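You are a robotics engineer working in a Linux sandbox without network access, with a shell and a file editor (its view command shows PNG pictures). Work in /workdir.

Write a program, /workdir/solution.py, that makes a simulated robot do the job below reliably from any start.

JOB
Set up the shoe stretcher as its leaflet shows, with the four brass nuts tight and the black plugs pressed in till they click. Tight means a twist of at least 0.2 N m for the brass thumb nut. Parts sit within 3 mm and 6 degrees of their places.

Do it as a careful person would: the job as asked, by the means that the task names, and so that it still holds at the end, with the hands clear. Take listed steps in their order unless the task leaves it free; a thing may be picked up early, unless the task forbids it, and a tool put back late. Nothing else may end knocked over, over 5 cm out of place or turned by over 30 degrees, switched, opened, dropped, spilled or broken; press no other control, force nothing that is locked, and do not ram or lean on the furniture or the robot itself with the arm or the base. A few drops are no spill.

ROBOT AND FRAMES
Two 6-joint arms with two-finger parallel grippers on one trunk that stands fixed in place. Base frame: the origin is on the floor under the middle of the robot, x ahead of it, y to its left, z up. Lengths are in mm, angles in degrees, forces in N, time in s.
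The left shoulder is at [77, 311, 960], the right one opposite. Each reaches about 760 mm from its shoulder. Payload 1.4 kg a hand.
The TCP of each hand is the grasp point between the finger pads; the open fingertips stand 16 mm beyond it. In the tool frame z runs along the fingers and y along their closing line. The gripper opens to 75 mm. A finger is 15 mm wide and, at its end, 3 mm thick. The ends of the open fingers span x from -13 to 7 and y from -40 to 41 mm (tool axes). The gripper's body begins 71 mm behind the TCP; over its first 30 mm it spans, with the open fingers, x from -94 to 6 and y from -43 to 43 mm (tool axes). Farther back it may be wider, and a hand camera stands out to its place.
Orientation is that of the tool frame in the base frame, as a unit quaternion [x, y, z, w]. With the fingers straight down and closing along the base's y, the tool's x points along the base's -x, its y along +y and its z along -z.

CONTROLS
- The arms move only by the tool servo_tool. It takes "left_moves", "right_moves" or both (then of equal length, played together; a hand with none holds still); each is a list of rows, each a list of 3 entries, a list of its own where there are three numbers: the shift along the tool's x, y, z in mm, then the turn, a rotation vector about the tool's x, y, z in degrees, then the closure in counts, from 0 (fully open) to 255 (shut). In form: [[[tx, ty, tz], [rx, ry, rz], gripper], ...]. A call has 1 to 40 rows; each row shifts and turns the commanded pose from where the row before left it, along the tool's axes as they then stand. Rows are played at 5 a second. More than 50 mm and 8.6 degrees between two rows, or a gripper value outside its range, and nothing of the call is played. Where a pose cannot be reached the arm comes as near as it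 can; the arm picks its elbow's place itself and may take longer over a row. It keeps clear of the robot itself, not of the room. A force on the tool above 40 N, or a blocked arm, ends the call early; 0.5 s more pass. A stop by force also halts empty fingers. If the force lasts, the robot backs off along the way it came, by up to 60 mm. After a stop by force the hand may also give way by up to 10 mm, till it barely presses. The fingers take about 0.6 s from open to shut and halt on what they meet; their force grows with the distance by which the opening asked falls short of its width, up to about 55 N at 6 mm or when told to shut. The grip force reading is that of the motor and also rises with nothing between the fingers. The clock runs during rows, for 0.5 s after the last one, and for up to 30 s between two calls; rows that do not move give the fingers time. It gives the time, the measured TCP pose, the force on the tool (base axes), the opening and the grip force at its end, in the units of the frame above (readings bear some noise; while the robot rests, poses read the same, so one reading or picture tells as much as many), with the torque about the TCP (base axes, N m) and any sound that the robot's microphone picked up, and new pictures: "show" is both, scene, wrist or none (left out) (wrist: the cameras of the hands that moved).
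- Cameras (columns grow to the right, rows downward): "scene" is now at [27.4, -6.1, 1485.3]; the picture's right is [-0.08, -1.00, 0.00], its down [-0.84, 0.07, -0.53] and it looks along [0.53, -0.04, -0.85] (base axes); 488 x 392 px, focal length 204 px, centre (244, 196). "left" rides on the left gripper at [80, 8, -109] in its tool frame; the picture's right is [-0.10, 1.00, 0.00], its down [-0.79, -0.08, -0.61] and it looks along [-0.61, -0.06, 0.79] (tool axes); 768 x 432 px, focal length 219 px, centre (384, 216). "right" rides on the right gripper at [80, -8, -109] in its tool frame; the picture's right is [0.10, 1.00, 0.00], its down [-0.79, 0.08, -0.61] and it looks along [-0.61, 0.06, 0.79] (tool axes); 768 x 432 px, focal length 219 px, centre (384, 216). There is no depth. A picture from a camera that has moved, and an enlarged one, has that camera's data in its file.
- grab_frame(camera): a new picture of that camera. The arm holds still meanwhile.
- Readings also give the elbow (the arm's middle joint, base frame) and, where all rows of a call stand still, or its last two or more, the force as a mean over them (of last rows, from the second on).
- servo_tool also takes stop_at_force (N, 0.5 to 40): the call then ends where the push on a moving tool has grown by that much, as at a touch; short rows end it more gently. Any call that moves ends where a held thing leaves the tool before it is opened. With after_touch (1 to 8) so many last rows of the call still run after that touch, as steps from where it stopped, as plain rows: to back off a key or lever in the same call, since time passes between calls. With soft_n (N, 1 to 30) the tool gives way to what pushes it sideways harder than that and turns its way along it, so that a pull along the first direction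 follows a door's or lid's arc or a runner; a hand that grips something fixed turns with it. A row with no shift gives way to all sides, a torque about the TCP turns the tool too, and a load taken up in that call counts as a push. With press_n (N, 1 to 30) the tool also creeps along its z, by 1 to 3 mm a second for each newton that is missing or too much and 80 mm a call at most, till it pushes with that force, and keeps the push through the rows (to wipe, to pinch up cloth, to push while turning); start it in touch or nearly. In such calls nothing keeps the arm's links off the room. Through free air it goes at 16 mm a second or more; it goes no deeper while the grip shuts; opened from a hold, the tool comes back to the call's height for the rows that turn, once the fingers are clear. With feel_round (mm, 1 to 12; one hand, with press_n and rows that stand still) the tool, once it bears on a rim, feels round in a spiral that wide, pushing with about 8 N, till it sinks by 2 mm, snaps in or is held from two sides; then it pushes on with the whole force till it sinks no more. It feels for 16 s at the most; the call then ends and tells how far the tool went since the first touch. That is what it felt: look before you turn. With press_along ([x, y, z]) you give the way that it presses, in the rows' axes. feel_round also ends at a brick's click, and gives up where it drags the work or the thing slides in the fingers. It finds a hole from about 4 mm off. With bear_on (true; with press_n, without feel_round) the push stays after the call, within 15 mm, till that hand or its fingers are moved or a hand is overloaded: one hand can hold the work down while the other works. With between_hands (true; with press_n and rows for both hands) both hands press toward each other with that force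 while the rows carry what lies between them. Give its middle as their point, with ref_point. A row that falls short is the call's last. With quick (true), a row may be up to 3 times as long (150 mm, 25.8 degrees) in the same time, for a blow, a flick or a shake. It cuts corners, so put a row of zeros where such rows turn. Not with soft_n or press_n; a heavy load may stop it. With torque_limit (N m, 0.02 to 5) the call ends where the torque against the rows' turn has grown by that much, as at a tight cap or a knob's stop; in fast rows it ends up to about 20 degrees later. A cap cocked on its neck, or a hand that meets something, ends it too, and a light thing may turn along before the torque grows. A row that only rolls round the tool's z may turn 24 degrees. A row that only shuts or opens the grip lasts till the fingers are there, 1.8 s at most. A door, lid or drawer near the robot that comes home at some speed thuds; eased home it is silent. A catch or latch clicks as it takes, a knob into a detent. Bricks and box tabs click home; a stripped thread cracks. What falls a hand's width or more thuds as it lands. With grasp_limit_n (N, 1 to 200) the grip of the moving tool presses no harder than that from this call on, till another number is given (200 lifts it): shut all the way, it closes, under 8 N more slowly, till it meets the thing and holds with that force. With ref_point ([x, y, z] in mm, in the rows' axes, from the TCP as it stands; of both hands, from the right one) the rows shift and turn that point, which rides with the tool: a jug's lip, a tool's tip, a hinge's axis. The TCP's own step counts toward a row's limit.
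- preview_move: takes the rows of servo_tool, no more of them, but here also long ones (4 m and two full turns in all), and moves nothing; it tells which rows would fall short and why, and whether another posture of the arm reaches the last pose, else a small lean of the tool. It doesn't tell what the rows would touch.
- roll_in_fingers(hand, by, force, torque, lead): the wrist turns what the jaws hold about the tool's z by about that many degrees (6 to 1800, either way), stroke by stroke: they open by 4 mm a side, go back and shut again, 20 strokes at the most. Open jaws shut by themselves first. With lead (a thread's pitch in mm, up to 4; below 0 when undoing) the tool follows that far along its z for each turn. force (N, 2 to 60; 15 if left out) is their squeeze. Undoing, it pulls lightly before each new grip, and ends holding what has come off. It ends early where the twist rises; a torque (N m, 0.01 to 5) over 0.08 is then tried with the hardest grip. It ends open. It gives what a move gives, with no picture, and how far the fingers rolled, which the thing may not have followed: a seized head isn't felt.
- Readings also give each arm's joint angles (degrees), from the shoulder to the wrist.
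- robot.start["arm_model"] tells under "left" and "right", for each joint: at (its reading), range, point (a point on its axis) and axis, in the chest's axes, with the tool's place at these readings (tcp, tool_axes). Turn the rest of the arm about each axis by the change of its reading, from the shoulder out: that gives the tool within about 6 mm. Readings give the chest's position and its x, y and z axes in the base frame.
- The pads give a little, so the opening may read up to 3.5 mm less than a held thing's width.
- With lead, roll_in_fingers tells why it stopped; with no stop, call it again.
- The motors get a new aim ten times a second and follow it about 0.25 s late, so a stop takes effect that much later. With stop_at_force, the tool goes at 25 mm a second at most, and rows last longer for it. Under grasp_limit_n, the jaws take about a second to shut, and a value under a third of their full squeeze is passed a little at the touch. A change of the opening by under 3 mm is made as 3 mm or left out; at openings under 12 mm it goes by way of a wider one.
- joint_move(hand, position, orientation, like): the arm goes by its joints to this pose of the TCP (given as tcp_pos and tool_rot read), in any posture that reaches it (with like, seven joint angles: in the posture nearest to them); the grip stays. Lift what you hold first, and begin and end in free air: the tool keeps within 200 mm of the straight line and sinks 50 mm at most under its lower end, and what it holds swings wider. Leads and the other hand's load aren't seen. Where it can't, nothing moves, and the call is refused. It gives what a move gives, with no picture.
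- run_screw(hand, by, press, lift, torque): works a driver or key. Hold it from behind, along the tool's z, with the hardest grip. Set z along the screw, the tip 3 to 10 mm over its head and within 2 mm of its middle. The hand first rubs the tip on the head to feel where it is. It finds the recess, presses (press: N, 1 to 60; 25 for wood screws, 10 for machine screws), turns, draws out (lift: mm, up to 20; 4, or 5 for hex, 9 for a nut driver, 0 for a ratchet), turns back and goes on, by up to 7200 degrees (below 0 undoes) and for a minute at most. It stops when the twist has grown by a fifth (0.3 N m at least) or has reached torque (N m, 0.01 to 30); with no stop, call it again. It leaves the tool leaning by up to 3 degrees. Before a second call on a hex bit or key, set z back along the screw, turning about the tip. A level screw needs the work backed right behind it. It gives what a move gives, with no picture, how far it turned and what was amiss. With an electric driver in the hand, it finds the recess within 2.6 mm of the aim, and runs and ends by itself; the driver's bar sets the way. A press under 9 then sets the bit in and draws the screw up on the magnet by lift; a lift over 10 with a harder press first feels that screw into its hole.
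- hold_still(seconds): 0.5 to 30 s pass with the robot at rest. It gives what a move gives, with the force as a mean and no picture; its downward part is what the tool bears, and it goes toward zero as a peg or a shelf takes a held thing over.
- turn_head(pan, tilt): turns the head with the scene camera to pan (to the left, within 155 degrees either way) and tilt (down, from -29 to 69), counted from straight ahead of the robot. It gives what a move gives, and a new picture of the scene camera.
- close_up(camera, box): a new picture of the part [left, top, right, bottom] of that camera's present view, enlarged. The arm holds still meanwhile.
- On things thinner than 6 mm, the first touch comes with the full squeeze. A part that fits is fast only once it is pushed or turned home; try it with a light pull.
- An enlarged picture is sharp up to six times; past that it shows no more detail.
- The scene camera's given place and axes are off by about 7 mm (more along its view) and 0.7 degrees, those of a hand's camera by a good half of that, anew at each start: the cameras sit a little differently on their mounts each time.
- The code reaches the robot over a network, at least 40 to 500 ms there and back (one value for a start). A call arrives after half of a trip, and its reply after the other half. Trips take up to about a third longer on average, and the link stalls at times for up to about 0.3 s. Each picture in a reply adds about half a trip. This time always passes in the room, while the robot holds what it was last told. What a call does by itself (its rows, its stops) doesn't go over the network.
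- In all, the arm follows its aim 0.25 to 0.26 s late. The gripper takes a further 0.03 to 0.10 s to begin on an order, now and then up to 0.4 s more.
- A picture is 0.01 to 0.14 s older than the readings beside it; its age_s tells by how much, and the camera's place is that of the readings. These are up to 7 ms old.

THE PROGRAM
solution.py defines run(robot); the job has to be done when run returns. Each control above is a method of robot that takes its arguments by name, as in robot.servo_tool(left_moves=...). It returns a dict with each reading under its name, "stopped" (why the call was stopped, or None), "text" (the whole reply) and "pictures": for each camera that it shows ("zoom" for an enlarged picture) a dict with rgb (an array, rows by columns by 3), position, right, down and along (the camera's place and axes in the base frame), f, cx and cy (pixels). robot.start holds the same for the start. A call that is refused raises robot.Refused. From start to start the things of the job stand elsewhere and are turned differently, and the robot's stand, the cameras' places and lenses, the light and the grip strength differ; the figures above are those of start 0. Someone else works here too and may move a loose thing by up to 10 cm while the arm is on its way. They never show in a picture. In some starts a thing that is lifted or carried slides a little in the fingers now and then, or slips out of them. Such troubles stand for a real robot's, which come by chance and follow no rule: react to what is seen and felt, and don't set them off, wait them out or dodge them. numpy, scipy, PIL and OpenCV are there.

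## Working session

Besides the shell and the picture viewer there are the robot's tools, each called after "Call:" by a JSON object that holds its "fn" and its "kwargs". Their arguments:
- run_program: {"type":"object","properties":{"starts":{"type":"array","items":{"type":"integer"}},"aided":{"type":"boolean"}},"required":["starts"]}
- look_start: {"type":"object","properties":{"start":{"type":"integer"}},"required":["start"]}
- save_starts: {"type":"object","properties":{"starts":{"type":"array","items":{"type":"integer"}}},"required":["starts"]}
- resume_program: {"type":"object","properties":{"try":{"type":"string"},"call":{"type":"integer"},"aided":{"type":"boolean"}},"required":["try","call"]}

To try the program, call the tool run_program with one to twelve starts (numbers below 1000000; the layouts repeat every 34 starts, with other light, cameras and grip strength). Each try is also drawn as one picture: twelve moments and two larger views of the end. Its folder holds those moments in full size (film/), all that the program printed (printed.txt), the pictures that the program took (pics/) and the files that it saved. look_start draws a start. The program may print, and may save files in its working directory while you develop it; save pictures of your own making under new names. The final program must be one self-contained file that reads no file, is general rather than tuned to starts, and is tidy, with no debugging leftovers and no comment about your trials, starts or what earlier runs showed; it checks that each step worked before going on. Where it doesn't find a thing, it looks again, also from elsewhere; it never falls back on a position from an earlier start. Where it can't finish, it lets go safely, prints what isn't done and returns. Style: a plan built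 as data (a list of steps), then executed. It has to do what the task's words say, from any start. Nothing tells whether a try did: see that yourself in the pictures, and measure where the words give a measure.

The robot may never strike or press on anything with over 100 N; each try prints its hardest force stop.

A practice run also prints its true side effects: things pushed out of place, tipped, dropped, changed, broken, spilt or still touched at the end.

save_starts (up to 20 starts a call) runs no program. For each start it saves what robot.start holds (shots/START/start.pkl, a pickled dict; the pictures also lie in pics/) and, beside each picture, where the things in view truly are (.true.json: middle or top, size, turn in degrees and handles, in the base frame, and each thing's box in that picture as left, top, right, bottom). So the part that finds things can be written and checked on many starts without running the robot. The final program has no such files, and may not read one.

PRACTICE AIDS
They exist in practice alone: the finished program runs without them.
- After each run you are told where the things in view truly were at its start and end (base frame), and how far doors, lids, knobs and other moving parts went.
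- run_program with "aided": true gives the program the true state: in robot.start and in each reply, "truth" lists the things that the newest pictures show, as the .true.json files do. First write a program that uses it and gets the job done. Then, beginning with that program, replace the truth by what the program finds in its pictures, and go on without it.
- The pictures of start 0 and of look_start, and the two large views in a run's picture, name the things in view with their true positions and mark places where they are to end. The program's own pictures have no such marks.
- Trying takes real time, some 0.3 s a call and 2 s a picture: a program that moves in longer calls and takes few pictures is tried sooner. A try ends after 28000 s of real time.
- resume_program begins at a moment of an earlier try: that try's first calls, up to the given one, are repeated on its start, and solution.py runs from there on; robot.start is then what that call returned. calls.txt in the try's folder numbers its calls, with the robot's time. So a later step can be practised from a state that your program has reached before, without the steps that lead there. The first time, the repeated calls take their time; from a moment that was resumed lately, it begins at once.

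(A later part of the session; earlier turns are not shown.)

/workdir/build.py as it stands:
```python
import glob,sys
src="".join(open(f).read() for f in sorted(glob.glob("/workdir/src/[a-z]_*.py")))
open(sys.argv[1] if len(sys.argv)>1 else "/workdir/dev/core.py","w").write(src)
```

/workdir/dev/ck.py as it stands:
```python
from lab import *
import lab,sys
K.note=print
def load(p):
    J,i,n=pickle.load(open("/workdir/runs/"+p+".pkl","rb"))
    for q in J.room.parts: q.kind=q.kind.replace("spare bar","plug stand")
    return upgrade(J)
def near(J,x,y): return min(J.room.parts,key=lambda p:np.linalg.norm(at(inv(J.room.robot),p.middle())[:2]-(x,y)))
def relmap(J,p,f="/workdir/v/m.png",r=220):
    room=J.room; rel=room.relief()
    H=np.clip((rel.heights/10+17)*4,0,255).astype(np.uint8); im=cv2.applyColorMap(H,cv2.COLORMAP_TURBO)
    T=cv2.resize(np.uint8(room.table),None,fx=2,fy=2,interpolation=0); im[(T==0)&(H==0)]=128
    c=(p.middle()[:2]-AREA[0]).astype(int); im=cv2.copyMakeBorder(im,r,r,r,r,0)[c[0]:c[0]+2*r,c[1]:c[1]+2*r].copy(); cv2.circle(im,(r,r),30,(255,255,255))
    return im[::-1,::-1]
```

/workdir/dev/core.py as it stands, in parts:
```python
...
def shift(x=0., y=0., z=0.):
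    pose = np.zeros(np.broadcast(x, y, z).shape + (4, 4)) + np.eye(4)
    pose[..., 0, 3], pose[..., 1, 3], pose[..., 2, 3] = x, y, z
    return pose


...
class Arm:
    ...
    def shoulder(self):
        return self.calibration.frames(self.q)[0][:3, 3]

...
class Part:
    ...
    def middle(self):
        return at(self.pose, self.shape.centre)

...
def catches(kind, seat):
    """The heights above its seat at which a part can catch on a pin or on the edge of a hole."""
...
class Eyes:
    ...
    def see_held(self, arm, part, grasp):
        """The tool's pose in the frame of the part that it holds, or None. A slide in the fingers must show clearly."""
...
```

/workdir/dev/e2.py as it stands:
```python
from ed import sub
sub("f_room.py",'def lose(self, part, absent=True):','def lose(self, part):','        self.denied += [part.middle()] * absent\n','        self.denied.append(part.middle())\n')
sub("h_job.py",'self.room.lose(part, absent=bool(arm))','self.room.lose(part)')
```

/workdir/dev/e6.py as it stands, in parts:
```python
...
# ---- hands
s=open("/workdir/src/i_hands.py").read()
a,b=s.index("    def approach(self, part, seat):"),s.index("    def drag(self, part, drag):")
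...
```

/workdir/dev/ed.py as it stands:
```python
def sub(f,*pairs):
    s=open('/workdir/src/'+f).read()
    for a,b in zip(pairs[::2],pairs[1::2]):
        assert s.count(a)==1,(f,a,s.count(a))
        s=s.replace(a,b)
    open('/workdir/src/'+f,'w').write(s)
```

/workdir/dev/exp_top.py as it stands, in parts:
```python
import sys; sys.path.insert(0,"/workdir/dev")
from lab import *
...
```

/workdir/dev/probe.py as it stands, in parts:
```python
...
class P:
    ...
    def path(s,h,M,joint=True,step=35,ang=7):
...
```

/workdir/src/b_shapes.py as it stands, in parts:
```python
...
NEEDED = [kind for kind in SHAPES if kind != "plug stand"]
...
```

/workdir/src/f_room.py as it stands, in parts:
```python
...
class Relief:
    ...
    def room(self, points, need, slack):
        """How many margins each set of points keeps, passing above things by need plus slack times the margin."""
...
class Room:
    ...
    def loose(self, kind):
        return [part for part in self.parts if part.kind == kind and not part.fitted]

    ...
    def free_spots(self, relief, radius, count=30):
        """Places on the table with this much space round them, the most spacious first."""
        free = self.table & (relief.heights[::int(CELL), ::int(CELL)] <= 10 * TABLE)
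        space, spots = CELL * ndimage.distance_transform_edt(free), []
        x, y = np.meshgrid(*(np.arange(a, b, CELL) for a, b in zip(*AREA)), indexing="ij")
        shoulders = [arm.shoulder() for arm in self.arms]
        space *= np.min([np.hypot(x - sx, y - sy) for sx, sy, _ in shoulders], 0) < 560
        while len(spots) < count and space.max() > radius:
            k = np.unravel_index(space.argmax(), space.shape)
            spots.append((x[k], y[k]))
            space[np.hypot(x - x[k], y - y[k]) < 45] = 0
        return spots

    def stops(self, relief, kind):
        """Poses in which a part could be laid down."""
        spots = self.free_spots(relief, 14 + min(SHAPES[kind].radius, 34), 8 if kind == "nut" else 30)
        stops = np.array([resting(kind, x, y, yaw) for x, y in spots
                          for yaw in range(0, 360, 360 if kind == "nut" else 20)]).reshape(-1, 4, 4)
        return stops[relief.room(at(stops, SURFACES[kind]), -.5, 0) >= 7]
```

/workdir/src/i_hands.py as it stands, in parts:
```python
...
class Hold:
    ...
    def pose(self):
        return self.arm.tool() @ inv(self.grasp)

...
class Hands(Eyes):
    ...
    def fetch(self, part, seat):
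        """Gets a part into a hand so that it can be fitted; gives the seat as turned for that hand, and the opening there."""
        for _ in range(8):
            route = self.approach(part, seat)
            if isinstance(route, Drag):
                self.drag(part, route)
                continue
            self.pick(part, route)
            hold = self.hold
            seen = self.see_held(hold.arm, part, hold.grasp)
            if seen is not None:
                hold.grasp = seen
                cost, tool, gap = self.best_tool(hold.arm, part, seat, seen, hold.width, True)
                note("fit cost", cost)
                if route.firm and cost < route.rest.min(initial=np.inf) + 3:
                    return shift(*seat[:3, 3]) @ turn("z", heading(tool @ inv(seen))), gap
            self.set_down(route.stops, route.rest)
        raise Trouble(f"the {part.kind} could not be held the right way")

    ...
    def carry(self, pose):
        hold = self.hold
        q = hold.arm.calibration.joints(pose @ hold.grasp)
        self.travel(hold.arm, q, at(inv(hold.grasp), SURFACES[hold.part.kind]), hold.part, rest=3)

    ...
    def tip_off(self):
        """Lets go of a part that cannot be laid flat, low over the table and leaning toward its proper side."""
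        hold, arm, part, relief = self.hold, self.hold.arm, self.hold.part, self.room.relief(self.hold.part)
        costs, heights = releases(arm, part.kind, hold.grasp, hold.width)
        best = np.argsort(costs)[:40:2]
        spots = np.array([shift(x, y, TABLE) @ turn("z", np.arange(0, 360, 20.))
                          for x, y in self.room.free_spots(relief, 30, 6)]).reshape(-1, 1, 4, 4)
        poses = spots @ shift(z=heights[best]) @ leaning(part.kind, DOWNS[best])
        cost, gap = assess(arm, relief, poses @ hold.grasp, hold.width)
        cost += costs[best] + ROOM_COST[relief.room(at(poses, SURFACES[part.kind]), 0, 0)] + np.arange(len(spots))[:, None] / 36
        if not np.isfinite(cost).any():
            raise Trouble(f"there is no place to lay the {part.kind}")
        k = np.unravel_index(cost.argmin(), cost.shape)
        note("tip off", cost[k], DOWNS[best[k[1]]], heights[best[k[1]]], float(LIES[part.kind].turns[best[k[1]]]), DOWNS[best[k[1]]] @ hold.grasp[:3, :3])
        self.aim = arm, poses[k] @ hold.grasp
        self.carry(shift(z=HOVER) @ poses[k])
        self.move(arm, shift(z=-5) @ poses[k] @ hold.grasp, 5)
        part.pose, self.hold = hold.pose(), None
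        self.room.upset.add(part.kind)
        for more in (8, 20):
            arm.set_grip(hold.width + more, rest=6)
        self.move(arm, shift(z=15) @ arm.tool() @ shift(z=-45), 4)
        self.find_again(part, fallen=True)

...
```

View /workdir/runs/062_start41/film.png

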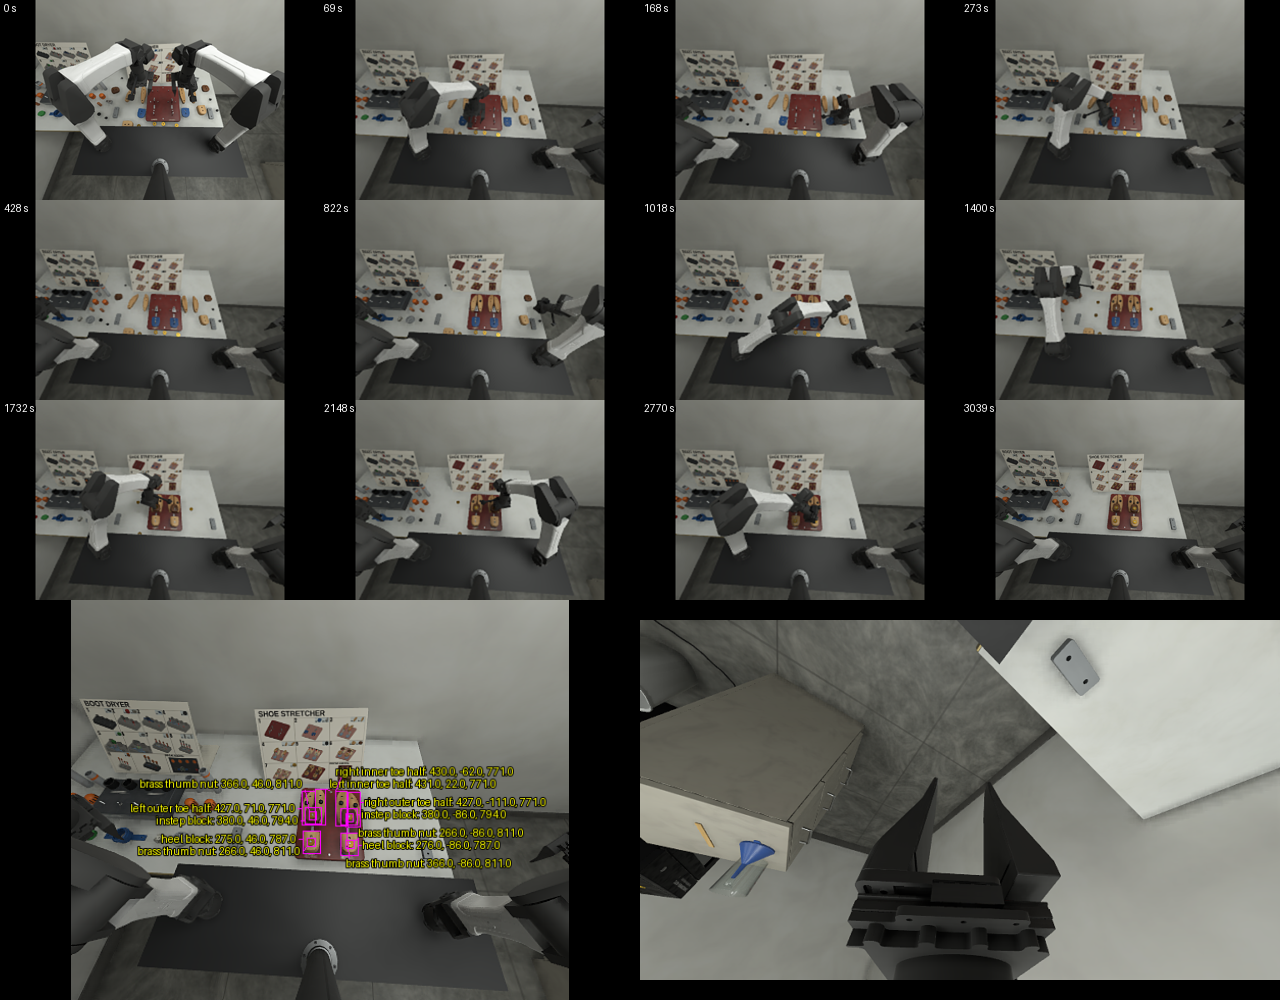

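```bash
cd /workdir; ls runs/062_start41/film; ls runs/062_start41/pics | grep -E "^(8[6-9][0-9]|90[0-3])_.*png" | tr '\n' ' '; python3 - <<'EOF'
import cv2,numpy as np,glob
d="/workdir/runs/062_start41/"
a=[cv2.resize(cv2.imread(glob.glob(d+f"pics/{n}_*.png")[0]),(512,288)) for n in (868,870,877)]
fs=sorted(glob.glob(d+"film/*.png")); print([ (f.split('/')[-1],cv2.imread(f).shape) for f in fs][:3])
b=[cv2.resize(cv2.imread(f)[130:260,0:200],(384,250),interpolation=cv2.INTER_CUBIC) for f in fs[:12]]
cv2.imwrite("/workdir/v/m.png",np.vstack([np.hstack(a)]+[np.hstack(b[i:i+4]) for i in (0,4,8)]))
EOF
```

```text
00_0s.png
01_69s.png
02_168s.png
03_273s.png
04_428s.png
05_822s.png
06_1018s.png
07_1400s.png
08_1732s.png
09_2148s.png
10_2770s.png
11_3039s.png
860_zoom.png 870_zoom.png 874_right.png Traceback (most recent call last):
  File "<stdin>", line 3, in <module>
IndexError: list index out of range
```

View /workdir/v/m.png

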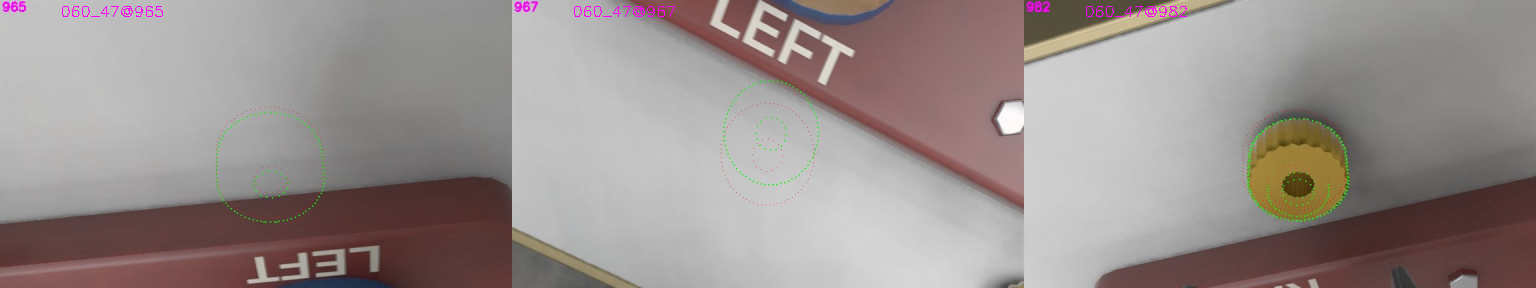

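```bash
cd /workdir; ls runs/062_start41/pics | wc -l; ls runs/062_start41/pics | grep scene | tr '\n' ' '; python3 - <<'EOF'
import cv2,numpy as np,glob
d="/workdir/runs/062_start41/"
a=[cv2.resize(cv2.imread(d+f"ov/{n:04d}.jpg"),(512,288)) for n in (868,870,877)]
fs=sorted(glob.glob(d+"film/*.png")); print([ (f.split('/')[-1],cv2.imread(f).shape) for f in fs][:3])
b=[cv2.resize(cv2.imread(f)[130:260,0:200],(384,250),interpolation=cv2.INTER_CUBIC) for f in fs[:12]]
cv2.imwrite("/workdir/v/m.png",np.vstack([np.hstack(a)]+[np.hstack(b[i:i+4]) for i in (0,4,8)]))
EOF
```

```text
386
000_scene.json 000_scene.png 004_scene.json 004_scene.png 005_scene.json 005_scene.png 953_scene.json 953_scene.png 954_scene.json 954_scene.png [('00_0s.png', (400, 640, 3)), ('01_69s.png', (400, 640, 3)), ('02_168s.png', (400, 640, 3))]
```

View /workdir/v/m.png

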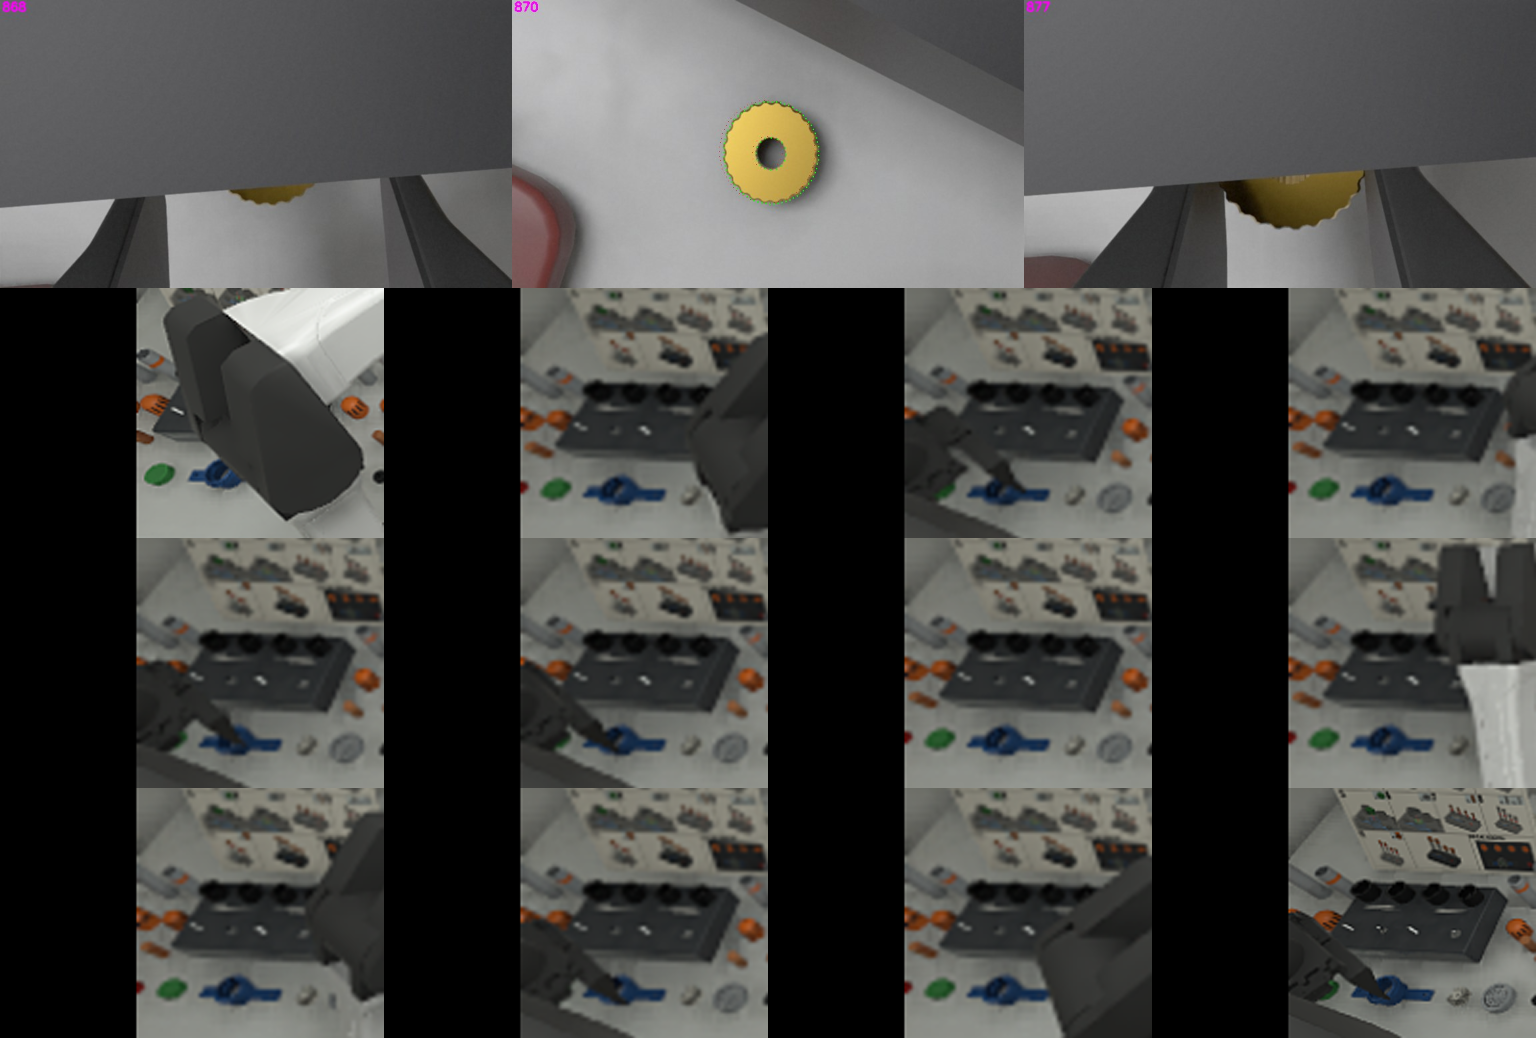

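```bash
cd /workdir; cat > /tmp/e5.py <<'EOF'
import sys; sys.path.insert(0,"/workdir/dev")
from ed import sub
sub("f_room.py",'''        """Places on the table with this much space round them, the most spacious first."""''',
'''        """Places on the table with this much space round them, for each arm in turn, the most spacious first."""''',
'''        shoulders = [arm.shoulder() for arm in self.arms]
        space *= np.min([np.hypot(x - sx, y - sy) for sx, sy, _ in shoulders], 0) < 560
        while len(spots) < count and space.max() > radius:
            k = np.unravel_index(space.argmax(), space.shape)
            spots.append((x[k], y[k]))
            space[np.hypot(x - x[k], y - y[k]) < 45] = 0
        return spots
''','''        for reached in [np.hypot(x - arm.shoulder()[0], y - arm.shoulder()[1]) < 560 for arm in self.arms] * count:
            k = np.unravel_index((space * reached).argmax(), space.shape)
            if space[k] * reached[k] > radius and len(spots) < count:
                spots.append((x[k], y[k]))
                space[np.hypot(x - x[k], y - y[k]) < 45] = 0
        return spots
''',"8 if kind == \"nut\" else 30","10 if kind == \"nut\" else 30")
sub("i_hands.py","self.room.free_spots(relief, 30, 6)","self.room.free_spots(relief, 30, 10)",
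"np.arange(len(spots))[:, None] / 36","np.arange(len(spots))[:, None] / 60",
'''            seen = self.see_held(hold.arm, part, hold.grasp)
            if seen is not None:
                hold.grasp = seen
                cost,''','''            seen = self.see_held(hold.arm, part, hold.grasp)
            if seen is None:
                self.carry(shift(z=catches(part.kind, seat)[0] + 60) @ hold.pose())
                seen = self.see_held(hold.arm, part, hold.grasp)
            if seen is not None:
                hold.grasp = seen
                cost,''')
EOF
cd dev; python3 - <<'EOF'
from ck import *
for r,s in (("062_start35",17),("060_start1",17),("060_start47",3),("055_start13",3)):
    J=pickle.load(open(f"/workdir/runs/{r}/ck/s{s}.pkl","rb"))[0]
    for p in J.room.loose("plug"):
        d=[np.linalg.norm((a.shoulder()-p.middle())[:2]) for a in J.arms]
        if min(d)>680: print(r,p.middle(),at(inv(J.room.robot),p.middle()),np.array(d),"axis",p.pose[:3,2],"shoulder",at(inv(J.room.robot),J.arms[1].shoulder()),"base x",J.arms[1].calibration.values[:6])
EOF
grep -A22 "STEP 17" ../runs/062_start35/notes.txt | cut -c1-150
```

```text
062_start35 [ 269.4 -405.2   -8. ] [ 785.7 -369.3  749. ] [1002.   764.2] axis [-0.7 -0.7  0. ] shoulder [  24.8 -299.8  960.7] base x [-0.   0.7 -1.4 -5.2 -1.4 -0.4]
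060_start1 [ 269.4 -405.2   -8. ] [ 782.  -391.7  749. ] [1003.4  764.7] axis [-0.7 -0.7  0. ] shoulder [  20.8 -318.6  960.4] base x [ 0.1  0.5 -1.3 -5.2 -1.4 -0.5]
060_start47 [ 257.5 -308.6   -8. ] [ 790.5 -266.3  749. ] [918.4 715.7] axis [ 1.  -0.2  0. ] shoulder [  75.4 -292.8  954.9] base x [-0.1  0.3 -0.5  1.7 -1.8 -1.4]
055_start13 [ 261.1 -310.3   -8. ] [ 777.1 -273.3  749. ] [923.6 721.3] axis [-0.8  0.6  0. ] shoulder [  56.3 -300.8  957.5] base x [-0.1  0.3 -0.5  1.7 -1.7 -1.1]
483 STEP 17 press the outer plug till it clicks (left stretcher) True clock 992 cpu 0
483 CHECKPOINT s17
483 route plug left inf None True
483 in the way []
486 rival [71.3 53.9]
486 loose plug 0.72 0.72 3.79 0.00 [ 0.4 -4.1  1.6]
487 round [(1.41, 0, array([ 1.5, -5.7,  0. ]))]
488 rival [54.1 51.9]
488 loose plug 0.71 0.71 3.79 0.00 [ 0.6  0.1 44.1]
488 route plug left inf None True
488 in the way []
490 rival [95.7]
490 loose plug 0.96 0.96 5.16 0.00 [ 0.4  0.6 -0.4]
490 TROUBLE stand a plug in the outer toe half (right stretcher) no way to grip the plug was found
492 route plug left inf None True
492 in the way []
494 rival [71.3 51.9]
494 loose plug 0.72 0.72 3.80 0.00 [-2.   0.2  0. ]
495 round [(1.42, 0, array([-5. , -1.4, -0.1]))]
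496 rival [56.  53.9]
496 loose plug 0.72 0.72 3.79 0.00 [  1.    0.1 223.9]
496 route plug left inf None True
496 in the way []
```

```bash
cd /workdir; python3 /tmp/e5.py; python3 build.py; sed -n 1,62p src/b_shapes.py; cd dev; python3 - <<'EOF'
from ck import *
import glob
seen={}
for f in sorted(glob.glob("/workdir/runs/0[56]*/ck/s3.pkl"))[::-1]:
    st=int(f.split("start")[1].split("/")[0])%34
    if st in seen or f.split("/")[3][:3]<"053": continue
    try: J=load(f[14:-4])
    except Exception as e: continue
    d=sorted([(round(min(np.linalg.norm((a.shoulder()-p.middle())[:2]) for a in J.arms)),p.kind) for p in J.room.parts if p.kind in NEEDED])[::-1]
    seen[st]=d[:2]
for k in sorted(seen,key=lambda k:-seen[k][0][0])[:14]: print(k,seen[k])
print(len(seen))
EOF
```

```text
# ---------------------------------------------------------------- the kit
# The world frame is the base plate's: origin in the middle of its top, x away from the robot.
# A wooden or metal part has its origin at the foot of its rear hole and x toward its toe.

TABLE = -17.
PIN_HOLE, PLUG_HOLE = 4.45, 3.35
STRETCHER = 66.
HEEL_POST, INSTEP_POST, POST_TOP = -108., -8., 62.
DOWEL_TOP, PIN_TOP = 38.6, 16.6
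INNER_PIN, OUTER_PIN = (-3., 39.), (-3., 95.)


def block(stuff, outline, height, slopes, rounding, holes, side=1):
    """A prism whose top falls off from given x on and whose upper edge is rounded."""
    def top(x):
        return height - sum(slope * np.maximum(0, x - start) for start, slope in slopes) + 0 * x

    rim = np.array(outline, float)
    ahead = unit(np.roll(rim, -1, 0) - rim)
    behind = np.roll(ahead, 1, 0)
    out = (ahead + behind)[:, ::-1] * (-1, 1) / (1 + (ahead * behind).sum(1))[:, None]
    out /= np.maximum(1, np.linalg.norm(out, axis=1, keepdims=True) / 1.5)
    layers = [np.c_[rim, 0 * rim[:, 0]]]
    for inset, drop in ((0, 1), (.3, .3), (1, 0)) if rounding[0] > 1 else ((0, 1), (1, 0)):
        ring = rim - inset * rounding[0] * out
        layers.append(np.c_[ring, top(ring[:, 0]) - drop * rounding[1]])
    return Shape([Solid(np.vstack(layers) * (1, side, 1), stuff)], [(x, side * y, r) for x, y, r in holes], top)


def bevelled(shape, start, slope):
    """A block with its top cut off by a plane that falls from x = start on."""
    def top(x):
        return shape.top(x) - slope * np.maximum(0, x - start)

    points = shape.points
    over = points[:, 2] - shape.top(start) + slope * (points[:, 0] - start)
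    above, below = over > 0, over <= 0
    part = over[above, None] / (over[above, None] - over[below])
    cut = points[above, None] + part[..., None] * (points[below] - points[above, None])
    return Shape([Solid(np.vstack([points[below], cut.reshape(-1, 3)]), shape.solids[0].stuff)], shape.holes, top)


def mirrored(half):
    return half + [(x, -y) for x, y in half[::-1] if y]


def outer_toe(side):
    outline = [(-17.3, 2), (-14.2, 11.8), (.1, 14.2), (21, 17.5), (35.5, 18.8), (50.2, 18.4), (66.5, 16),
               (78.2, 12.9), (89.9, 8.7), (100.5, 3.7), (110.8, -2.3), (123.1, -12), (129.4, -22),
               (128.6, -26.8), (101.2, -27.4), (74.4, -26.8), (59.8, -25.3), (47.1, -23.3), (19.4, -18.4),
               (-.8, -13.8), (-13.3, -7.6)]
    holes = [(0, 0, PIN_HOLE), (95, -11, PIN_HOLE), (59.3, 0, PLUG_HOLE)]
    return block("wood", outline, 26, [(70, .08), (104, .12)], (4.6, 3.1), holes, side)


def inner_toe(side):
    outline = [(-17.2, 1), (-14.5, 6.8), (-1.1, 12.1), (19.1, 17), (46.2, 21.3), (62.7, 23.6), (75.9, 24.2),
               (100, 24.5), (123.1, 24), (135.2, 22.7), (136.2, 7.7), (128.2, -3), (117, -9.4), (106, -13.7),
               (92.6, -15.9), (79.8, -17), (69, -17.2), (54.5, -17.3), (37.8, -16.5), (9.3, -12.9), (-14.6, -9)]
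    holes = [(0, 0, PIN_HOLE), (101, 5, PIN_HOLE), (67.2, .7, PLUG_HOLE)]
1 [(765, 'plug'), (735, 'wedge')]
25 [(733, 'wedge'), (656, 'plug')]
23 [(723, 'instep block'), (660, 'instep block')]
13 [(716, 'plug'), (671, 'instep block')]
8 [(710, 'instep block'), (638, 'plug')]
12 [(703, 'instep block'), (693, 'wedge')]
27 [(695, 'plug'), (663, 'instep block')]
29 [(695, 'instep block'), (673, 'nut')]
10 [(685, 'instep block'), (676, 'plug')]
4 [(685, 'instep block'), (627, 'wedge')]
24 [(678, 'instep block'), (607, 'nut')]
15 [(677, 'instep block'), (656, 'instep block')]
11 [(676, 'plug'), (591, 'plug')]
22 [(664, 'plug'), (651, 'wedge')]
33
```

```bash
cd /workdir; cat src/a_geometry.py | sed -n 1,171p; sed -n 1,110p src/e_search.py
```

```text
from collections import namedtuple
from itertools import product

import cv2
import numpy as np
from scipy import ndimage, stats
from scipy.spatial import ConvexHull
from scipy.spatial.transform import Rotation

# ---------------------------------------------------------------- geometry
# Poses are 4 x 4 matrices (or stacks of them); mm and degrees throughout.

DOWN = np.array([0, 0, -1.])


def unit(v):
    return v / np.maximum(np.linalg.norm(v, axis=-1, keepdims=True), 1e-12)


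def ramp(x, zero, one):
    return np.clip((x - zero) / (one - zero), 0, 1)


def wrap(angle):
    return (angle + 180) % 360 - 180


def shift(x=0., y=0., z=0.):
    pose = np.zeros(np.broadcast(x, y, z).shape + (4, 4)) + np.eye(4)
    pose[..., 0, 3], pose[..., 1, 3], pose[..., 2, 3] = x, y, z
    return pose


def turn(axis, angle):
    i, j = {"x": (1, 2), "y": (2, 0), "z": (0, 1)}[axis]
    c, s = np.cos(np.radians(angle)), np.sin(np.radians(angle))
    pose = np.zeros(np.shape(angle) + (4, 4)) + np.eye(4)
    pose[..., i, i], pose[..., i, j], pose[..., j, i], pose[..., j, j] = c, -s, s, c
    return pose


def frame(axes, origin):
    pose = np.zeros(np.shape(axes)[:-2] + (4, 4)) + np.eye(4)
    pose[..., :3, :3], pose[..., :3, 3] = axes, origin
    return pose


def inv(pose):
    axes = np.swapaxes(pose[..., :3, :3], -1, -2)
    return frame(axes, -(axes @ pose[..., :3, 3:])[..., 0])


def at(pose, points):
    return np.asarray(points, float) @ np.swapaxes(pose[..., :3, :3], -1, -2) + (
        pose[:3, 3] if pose.ndim == 2 else pose[..., None, :3, 3])


def twist(six):
    """The pose with this shift and rotation vector."""
    six = np.asarray(six, float)
    axes = Rotation.from_rotvec(six[..., 3:].reshape(-1, 3), degrees=True).as_matrix()
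    return frame(axes.reshape(six.shape[:-1] + (3, 3)), six[..., :3])


def untwist(pose):
    vector = Rotation.from_matrix(pose[..., :3, :3].reshape(-1, 3, 3)).as_rotvec(degrees=True)
    return np.concatenate([pose[..., :3, 3], vector.reshape(pose.shape[:-2] + (3,))], -1)


def spread(*deviations):
    return np.diag(np.square(np.array(deviations, float)))


def carried(covariance, pose):
    """The covariance of a small twist of a frame, as felt by a frame at pose in it."""
    axes, (x, y, z) = pose[:3, :3].T, np.radians(pose[:3, 3])
    lever = np.array([[0, z, -y], [-z, 0, x], [y, -x, 0]])
    carry = np.block([[axes, axes @ lever], [np.zeros((3, 3)), axes]])
    return carry @ covariance @ carry.T


def heading(pose):
    return np.degrees(np.arctan2(pose[..., 1, 0], pose[..., 0, 0]))


def lean(pose):
    return np.degrees(np.arccos(np.clip(pose[..., 2, 2], -1, 1)))


def circle(radius, z, x=0., y=0., n=24):
    a = np.arange(n) * 2 * np.pi / n
    return np.c_[x + radius * np.cos(a), y + radius * np.sin(a), np.full(n, float(z))]


def lathe(profile, x=0., y=0., n=24):
    return np.vstack([circle(radius, z, x, y, n) for radius, z in profile])


def box(xs, ys, zs):
    return np.array([(x, y, z) for x in xs for y in ys for z in zs], float)


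def ball(radius, centre, n=30):
    z, around = np.linspace(-1, 1, n), np.arange(n) * 2.4
    return centre + radius * np.c_[np.sqrt(1 - z * z) * np.cos(around), np.sqrt(1 - z * z) * np.sin(around), z]


class Solid:
    """A convex piece, with points sampled along its edges."""

    def __init__(self, points, stuff=None, step=2.):
        hull = ConvexHull(points)
        self.stuff, self.points = stuff, hull.points[hull.vertices]
        self.planes = hull.equations[np.unique(hull.equations.round(4), axis=0, return_index=True)[1]]
        self.centre = (self.points.min(0) + self.points.max(0)) / 2
        self.radius = np.linalg.norm(self.points - self.centre, axis=1).max()
        face, k = np.nonzero(hull.neighbors > np.arange(len(hull.neighbors))[:, None])
        one, two = hull.equations[face, :3], hull.equations[hull.neighbors[face, k], :3]
        a, b = (hull.points[hull.simplices[face, (k + i) % 3]] for i in (1, 2))
        length = np.linalg.norm(b - a, axis=1)
        count = np.ceil(length / step).astype(int) * ((one * two).sum(1) < 1 - 1e-7)
        edge = np.repeat(np.arange(len(a)), count)
        part = (np.arange(len(edge)) - np.repeat(np.cumsum(count) - count, count) + .5) / count[edge]
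        self.samples = a[edge] + part[:, None] * (b - a)[edge]
        self.along, self.length = unit(b - a)[edge], length[edge] / count[edge]
        self.one, self.two = one[edge], two[edge]

    def outline(self, eye):
        """Points, directions, outward directions and lengths of the outline as seen from eye."""
        ray = eye - self.samples
        k = ((self.one * ray).sum(1) > 0) != ((self.two * ray).sum(1) > 0)
        return self.samples[k], self.along[k], (self.one + self.two)[k], self.length[k]

    def chord(self, point, direction):
        """How far a line through a point runs within the piece."""
        rate = self.planes[:, :3] @ direction + 1e-9
        t = -(self.planes @ np.append(point, 1)) / rate
        return t[rate > 0].min() - t[rate < 0].max()

    def hides(self, eye, points, grow):
        ray = points - eye
        t = np.clip(((self.centre - eye) * ray).sum(1) / (ray * ray).sum(1), 0, 1)
        near = np.linalg.norm(eye + t[:, None] * ray - self.centre, axis=1) < self.radius + grow
        if near.any():
            rate = ray[near] @ self.planes[:, :3].T
            rate[np.abs(rate) < 1e-9] = 1e-9
            t = (grow - self.planes[:, :3] @ eye - self.planes[:, 3]) / rate
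            near[near] = np.where(rate < 0, t, 0).max(1) < np.minimum(np.where(rate > 0, t, 1).min(1), 1)
        return near


class Shape:
    """Convex pieces, and holes (x, y, radius) in a top face of height top(x); the wide ones go right through."""

    def __init__(self, solids, holes=(), top=None):
        self.solids, self.holes = solids, np.array(holes, float).reshape(-1, 3)
        self.points = np.vstack([solid.points for solid in solids])
        self.centre = (self.points.min(0) + self.points.max(0)) / 2
        self.radius = np.linalg.norm(self.points - self.centre, axis=1).max()
        self.top, self.mouths = top, []
        for x, y, radius in holes:
            for up in (1, 0) if radius > 4 else (1,):
                rim, out = circle(radius, 0, x, y, 16), circle(1, 0, n=16)
                rim[:, 2] = up * top(rim[:, 0])
                out[:, 2] = up * top(rim[:, 0] + out[:, 0]) - rim[:, 2]
                along = unit(np.roll(rim, -1, 0) - np.roll(rim, 1, 0))
                self.mouths.append((2 * up - 1, (rim, along, out, np.full(16, radius * np.pi / 8))))

    def rims(self, eye):
        """Points, directions, outward directions and lengths of each hole's rim that faces eye."""
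        return [rim for facing, rim in self.mouths if facing * unit(eye - rim[0][0])[2] > .25]


# ---------------------------------------------------------------- finding the parts

RESTING = {kind: shift(-shape.centre[0], -shape.centre[1]) for kind, shape in SHAPES.items()}
RESTING["plug"] = shift(z=9) @ turn("y", -90) @ shift(z=-4)
STOCK = {kind: 1 if "toe" in kind else 4 if kind in ("plug", "nut") else 2 for kind in SHAPES}
CELL, SURE = 2., 1.32


def resting(kind, x, y, yaw):
    """The pose of a loose part with its middle at x, y; a plug lies with its stem along yaw."""
    return shift(x, y, TABLE) @ turn("z", yaw) @ RESTING[kind]


def spot(kind, pose):
    """The x, y and yaw of a loose part."""
    flat = pose @ inv(RESTING[kind])
    return flat[0, 3], flat[1, 3], heading(flat)


def rise(kind, pose):
    """How far over the table a loose part lies."""
    return (pose @ inv(RESTING[kind]))[2, 3] - TABLE


def tipped(angle):
    """The pose of a plug that leans on its dome, in the frame of one that lies flat at that place."""
    pose = turn("y", -90 - angle) @ shift(z=-4)
    return inv(RESTING["plug"]) @ shift(z=-at(pose, SHAPES["plug"].points)[:, 2].min()) @ pose


DOWNS = ball(1, 0, 1200)
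NEARBY = np.argsort(-DOWNS @ DOWNS.T)[:, :24]


def leaning(kind, downs):
    """The poses of a part with these directions of its own pointing down, over the origin and touching z = 0."""
    axes = unit(np.cross(downs, DOWN) + (1e-6, 0, 0)) * np.degrees(np.arccos(downs @ DOWN))[:, None]
    poses = twist(np.c_[0 * downs, axes]) @ shift(*-SHAPES[kind].centre)
    return shift(z=-at(poses, SHAPES[kind].points)[..., 2].min(-1)) @ poses


class Lies:
    """What becomes of a part that is let go with each of DOWNS, in its own frame, pointing down.

    Its middle sinks by drop, and it may end so many quarter turns from lying properly. Tips are its wrong ways of lying."""

    def __init__(self, kind):
        shape = SHAPES[kind]
        grid = box(*np.linspace(shape.points.min(0), shape.points.max(0), 24).T)
        inside = np.any([(np.c_[grid, np.ones(len(grid))] @ solid.planes.T).max(1) < 0 for solid in shape.solids], 0)
        height = (DOWNS @ (shape.points - grid[inside].mean(0)).T).max(1)
        ends = NEARBY[np.arange(len(DOWNS)), height[NEARBY].argmin(1)]
        for _ in range(6):
            ends = ends[ends]
        upright = np.abs(DOWNS @ DOWN) if kind in ("heel riser", "wedge") else DOWNS @ DOWN
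        turns = np.round(np.arccos(upright) / (np.pi / 2)) * (kind != "plug")
        self.drop, self.turns = height - height[ends], np.maximum(turns[ends], turns[ends][NEARBY].mean(1))
        downs = []
        for end in sorted(set(ends[turns[ends] > 0]), key=lambda end: -(ends == end).sum()):
            down = DOWNS[end] if kind != "nut" else np.array([np.hypot(*DOWNS[end, :2]), 0, DOWNS[end, 2]])
            if all(down @ other < .96 for other in downs):
                downs.append(down)
        self.tips = list(inv(RESTING[kind]) @ leaning(kind, np.array(downs))) if downs else []


LIES = {kind: Lies(kind) for kind in SHAPES}


def disc(radius):
    n = 2 * int(round(radius / CELL)) + 1
    return cv2.getStructuringElement(cv2.MORPH_ELLIPSE, (n, n))


def polygon(shape, corners):
    mask = np.zeros(shape, np.uint8)
    hull = cv2.convexHull(np.round(16 * corners[:, 1::-1]).astype(np.int32))
    return cv2.fillConvexPoly(mask, hull, 1, shift=4)


class Plan:
    """A view redrawn on a level plane of the world; rows run along x and columns along y."""

    def __init__(self, view, camera, low, high, z, cover=()):
        self.low, self.z, self.eye = np.array(low, float), z, camera[:3, 3]
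        x, y = np.meshgrid(*(np.arange(a, b, CELL) for a, b in zip(low, high)), indexing="ij")
        self.points = np.stack([x, y, z + 0 * x], -1)
        seen = at(inv(camera), self.points.reshape(-1, 3)).reshape(self.points.shape)
        self.rgb, self.valid = view.sample(view.pixels(seen)), view.shows(seen, 1)
        for shape, pose in cover:
            for solid in shape.solids:
                self.valid[self.valid] = ~solid.hides(inv(pose)[:3, 3], at(inv(pose), seen[self.valid]), 1.)
        self.colourless = ramp(tones(self.rgb)[1], .11, .05)

    def cells(self, points):
        """Where world points appear in the plan."""
        ray = points - self.eye
        return (self.eye[:2] + ray[..., :2] * (self.z - self.eye[2]) / np.minimum(ray[..., 2:], -1) - self.low) / CELL

    def contrast(self, brightness):
        """How much lighter each cell is than its wider surroundings, as a logarithm."""
        light = np.where(self.valid, np.log(brightness + 8), 0).astype(np.float32)
        ground = cv2.morphologyEx(cv2.medianBlur(light, 3), cv2.MORPH_CLOSE, np.ones((31, 31), np.uint8))
        return light - cv2.blur(cv2.morphologyEx(ground, cv2.MORPH_OPEN, np.ones((21, 21), np.uint8)), (9, 9))

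    def likeness(self, stuff):
        if stuff == "black":
            on_colour = 1 - cv2.blur(self.colourless, (21, 21))
            return ramp(self.contrast(self.rgb.max(-1)) - .45 * on_colour, -.5, -1.) * self.colourless
```

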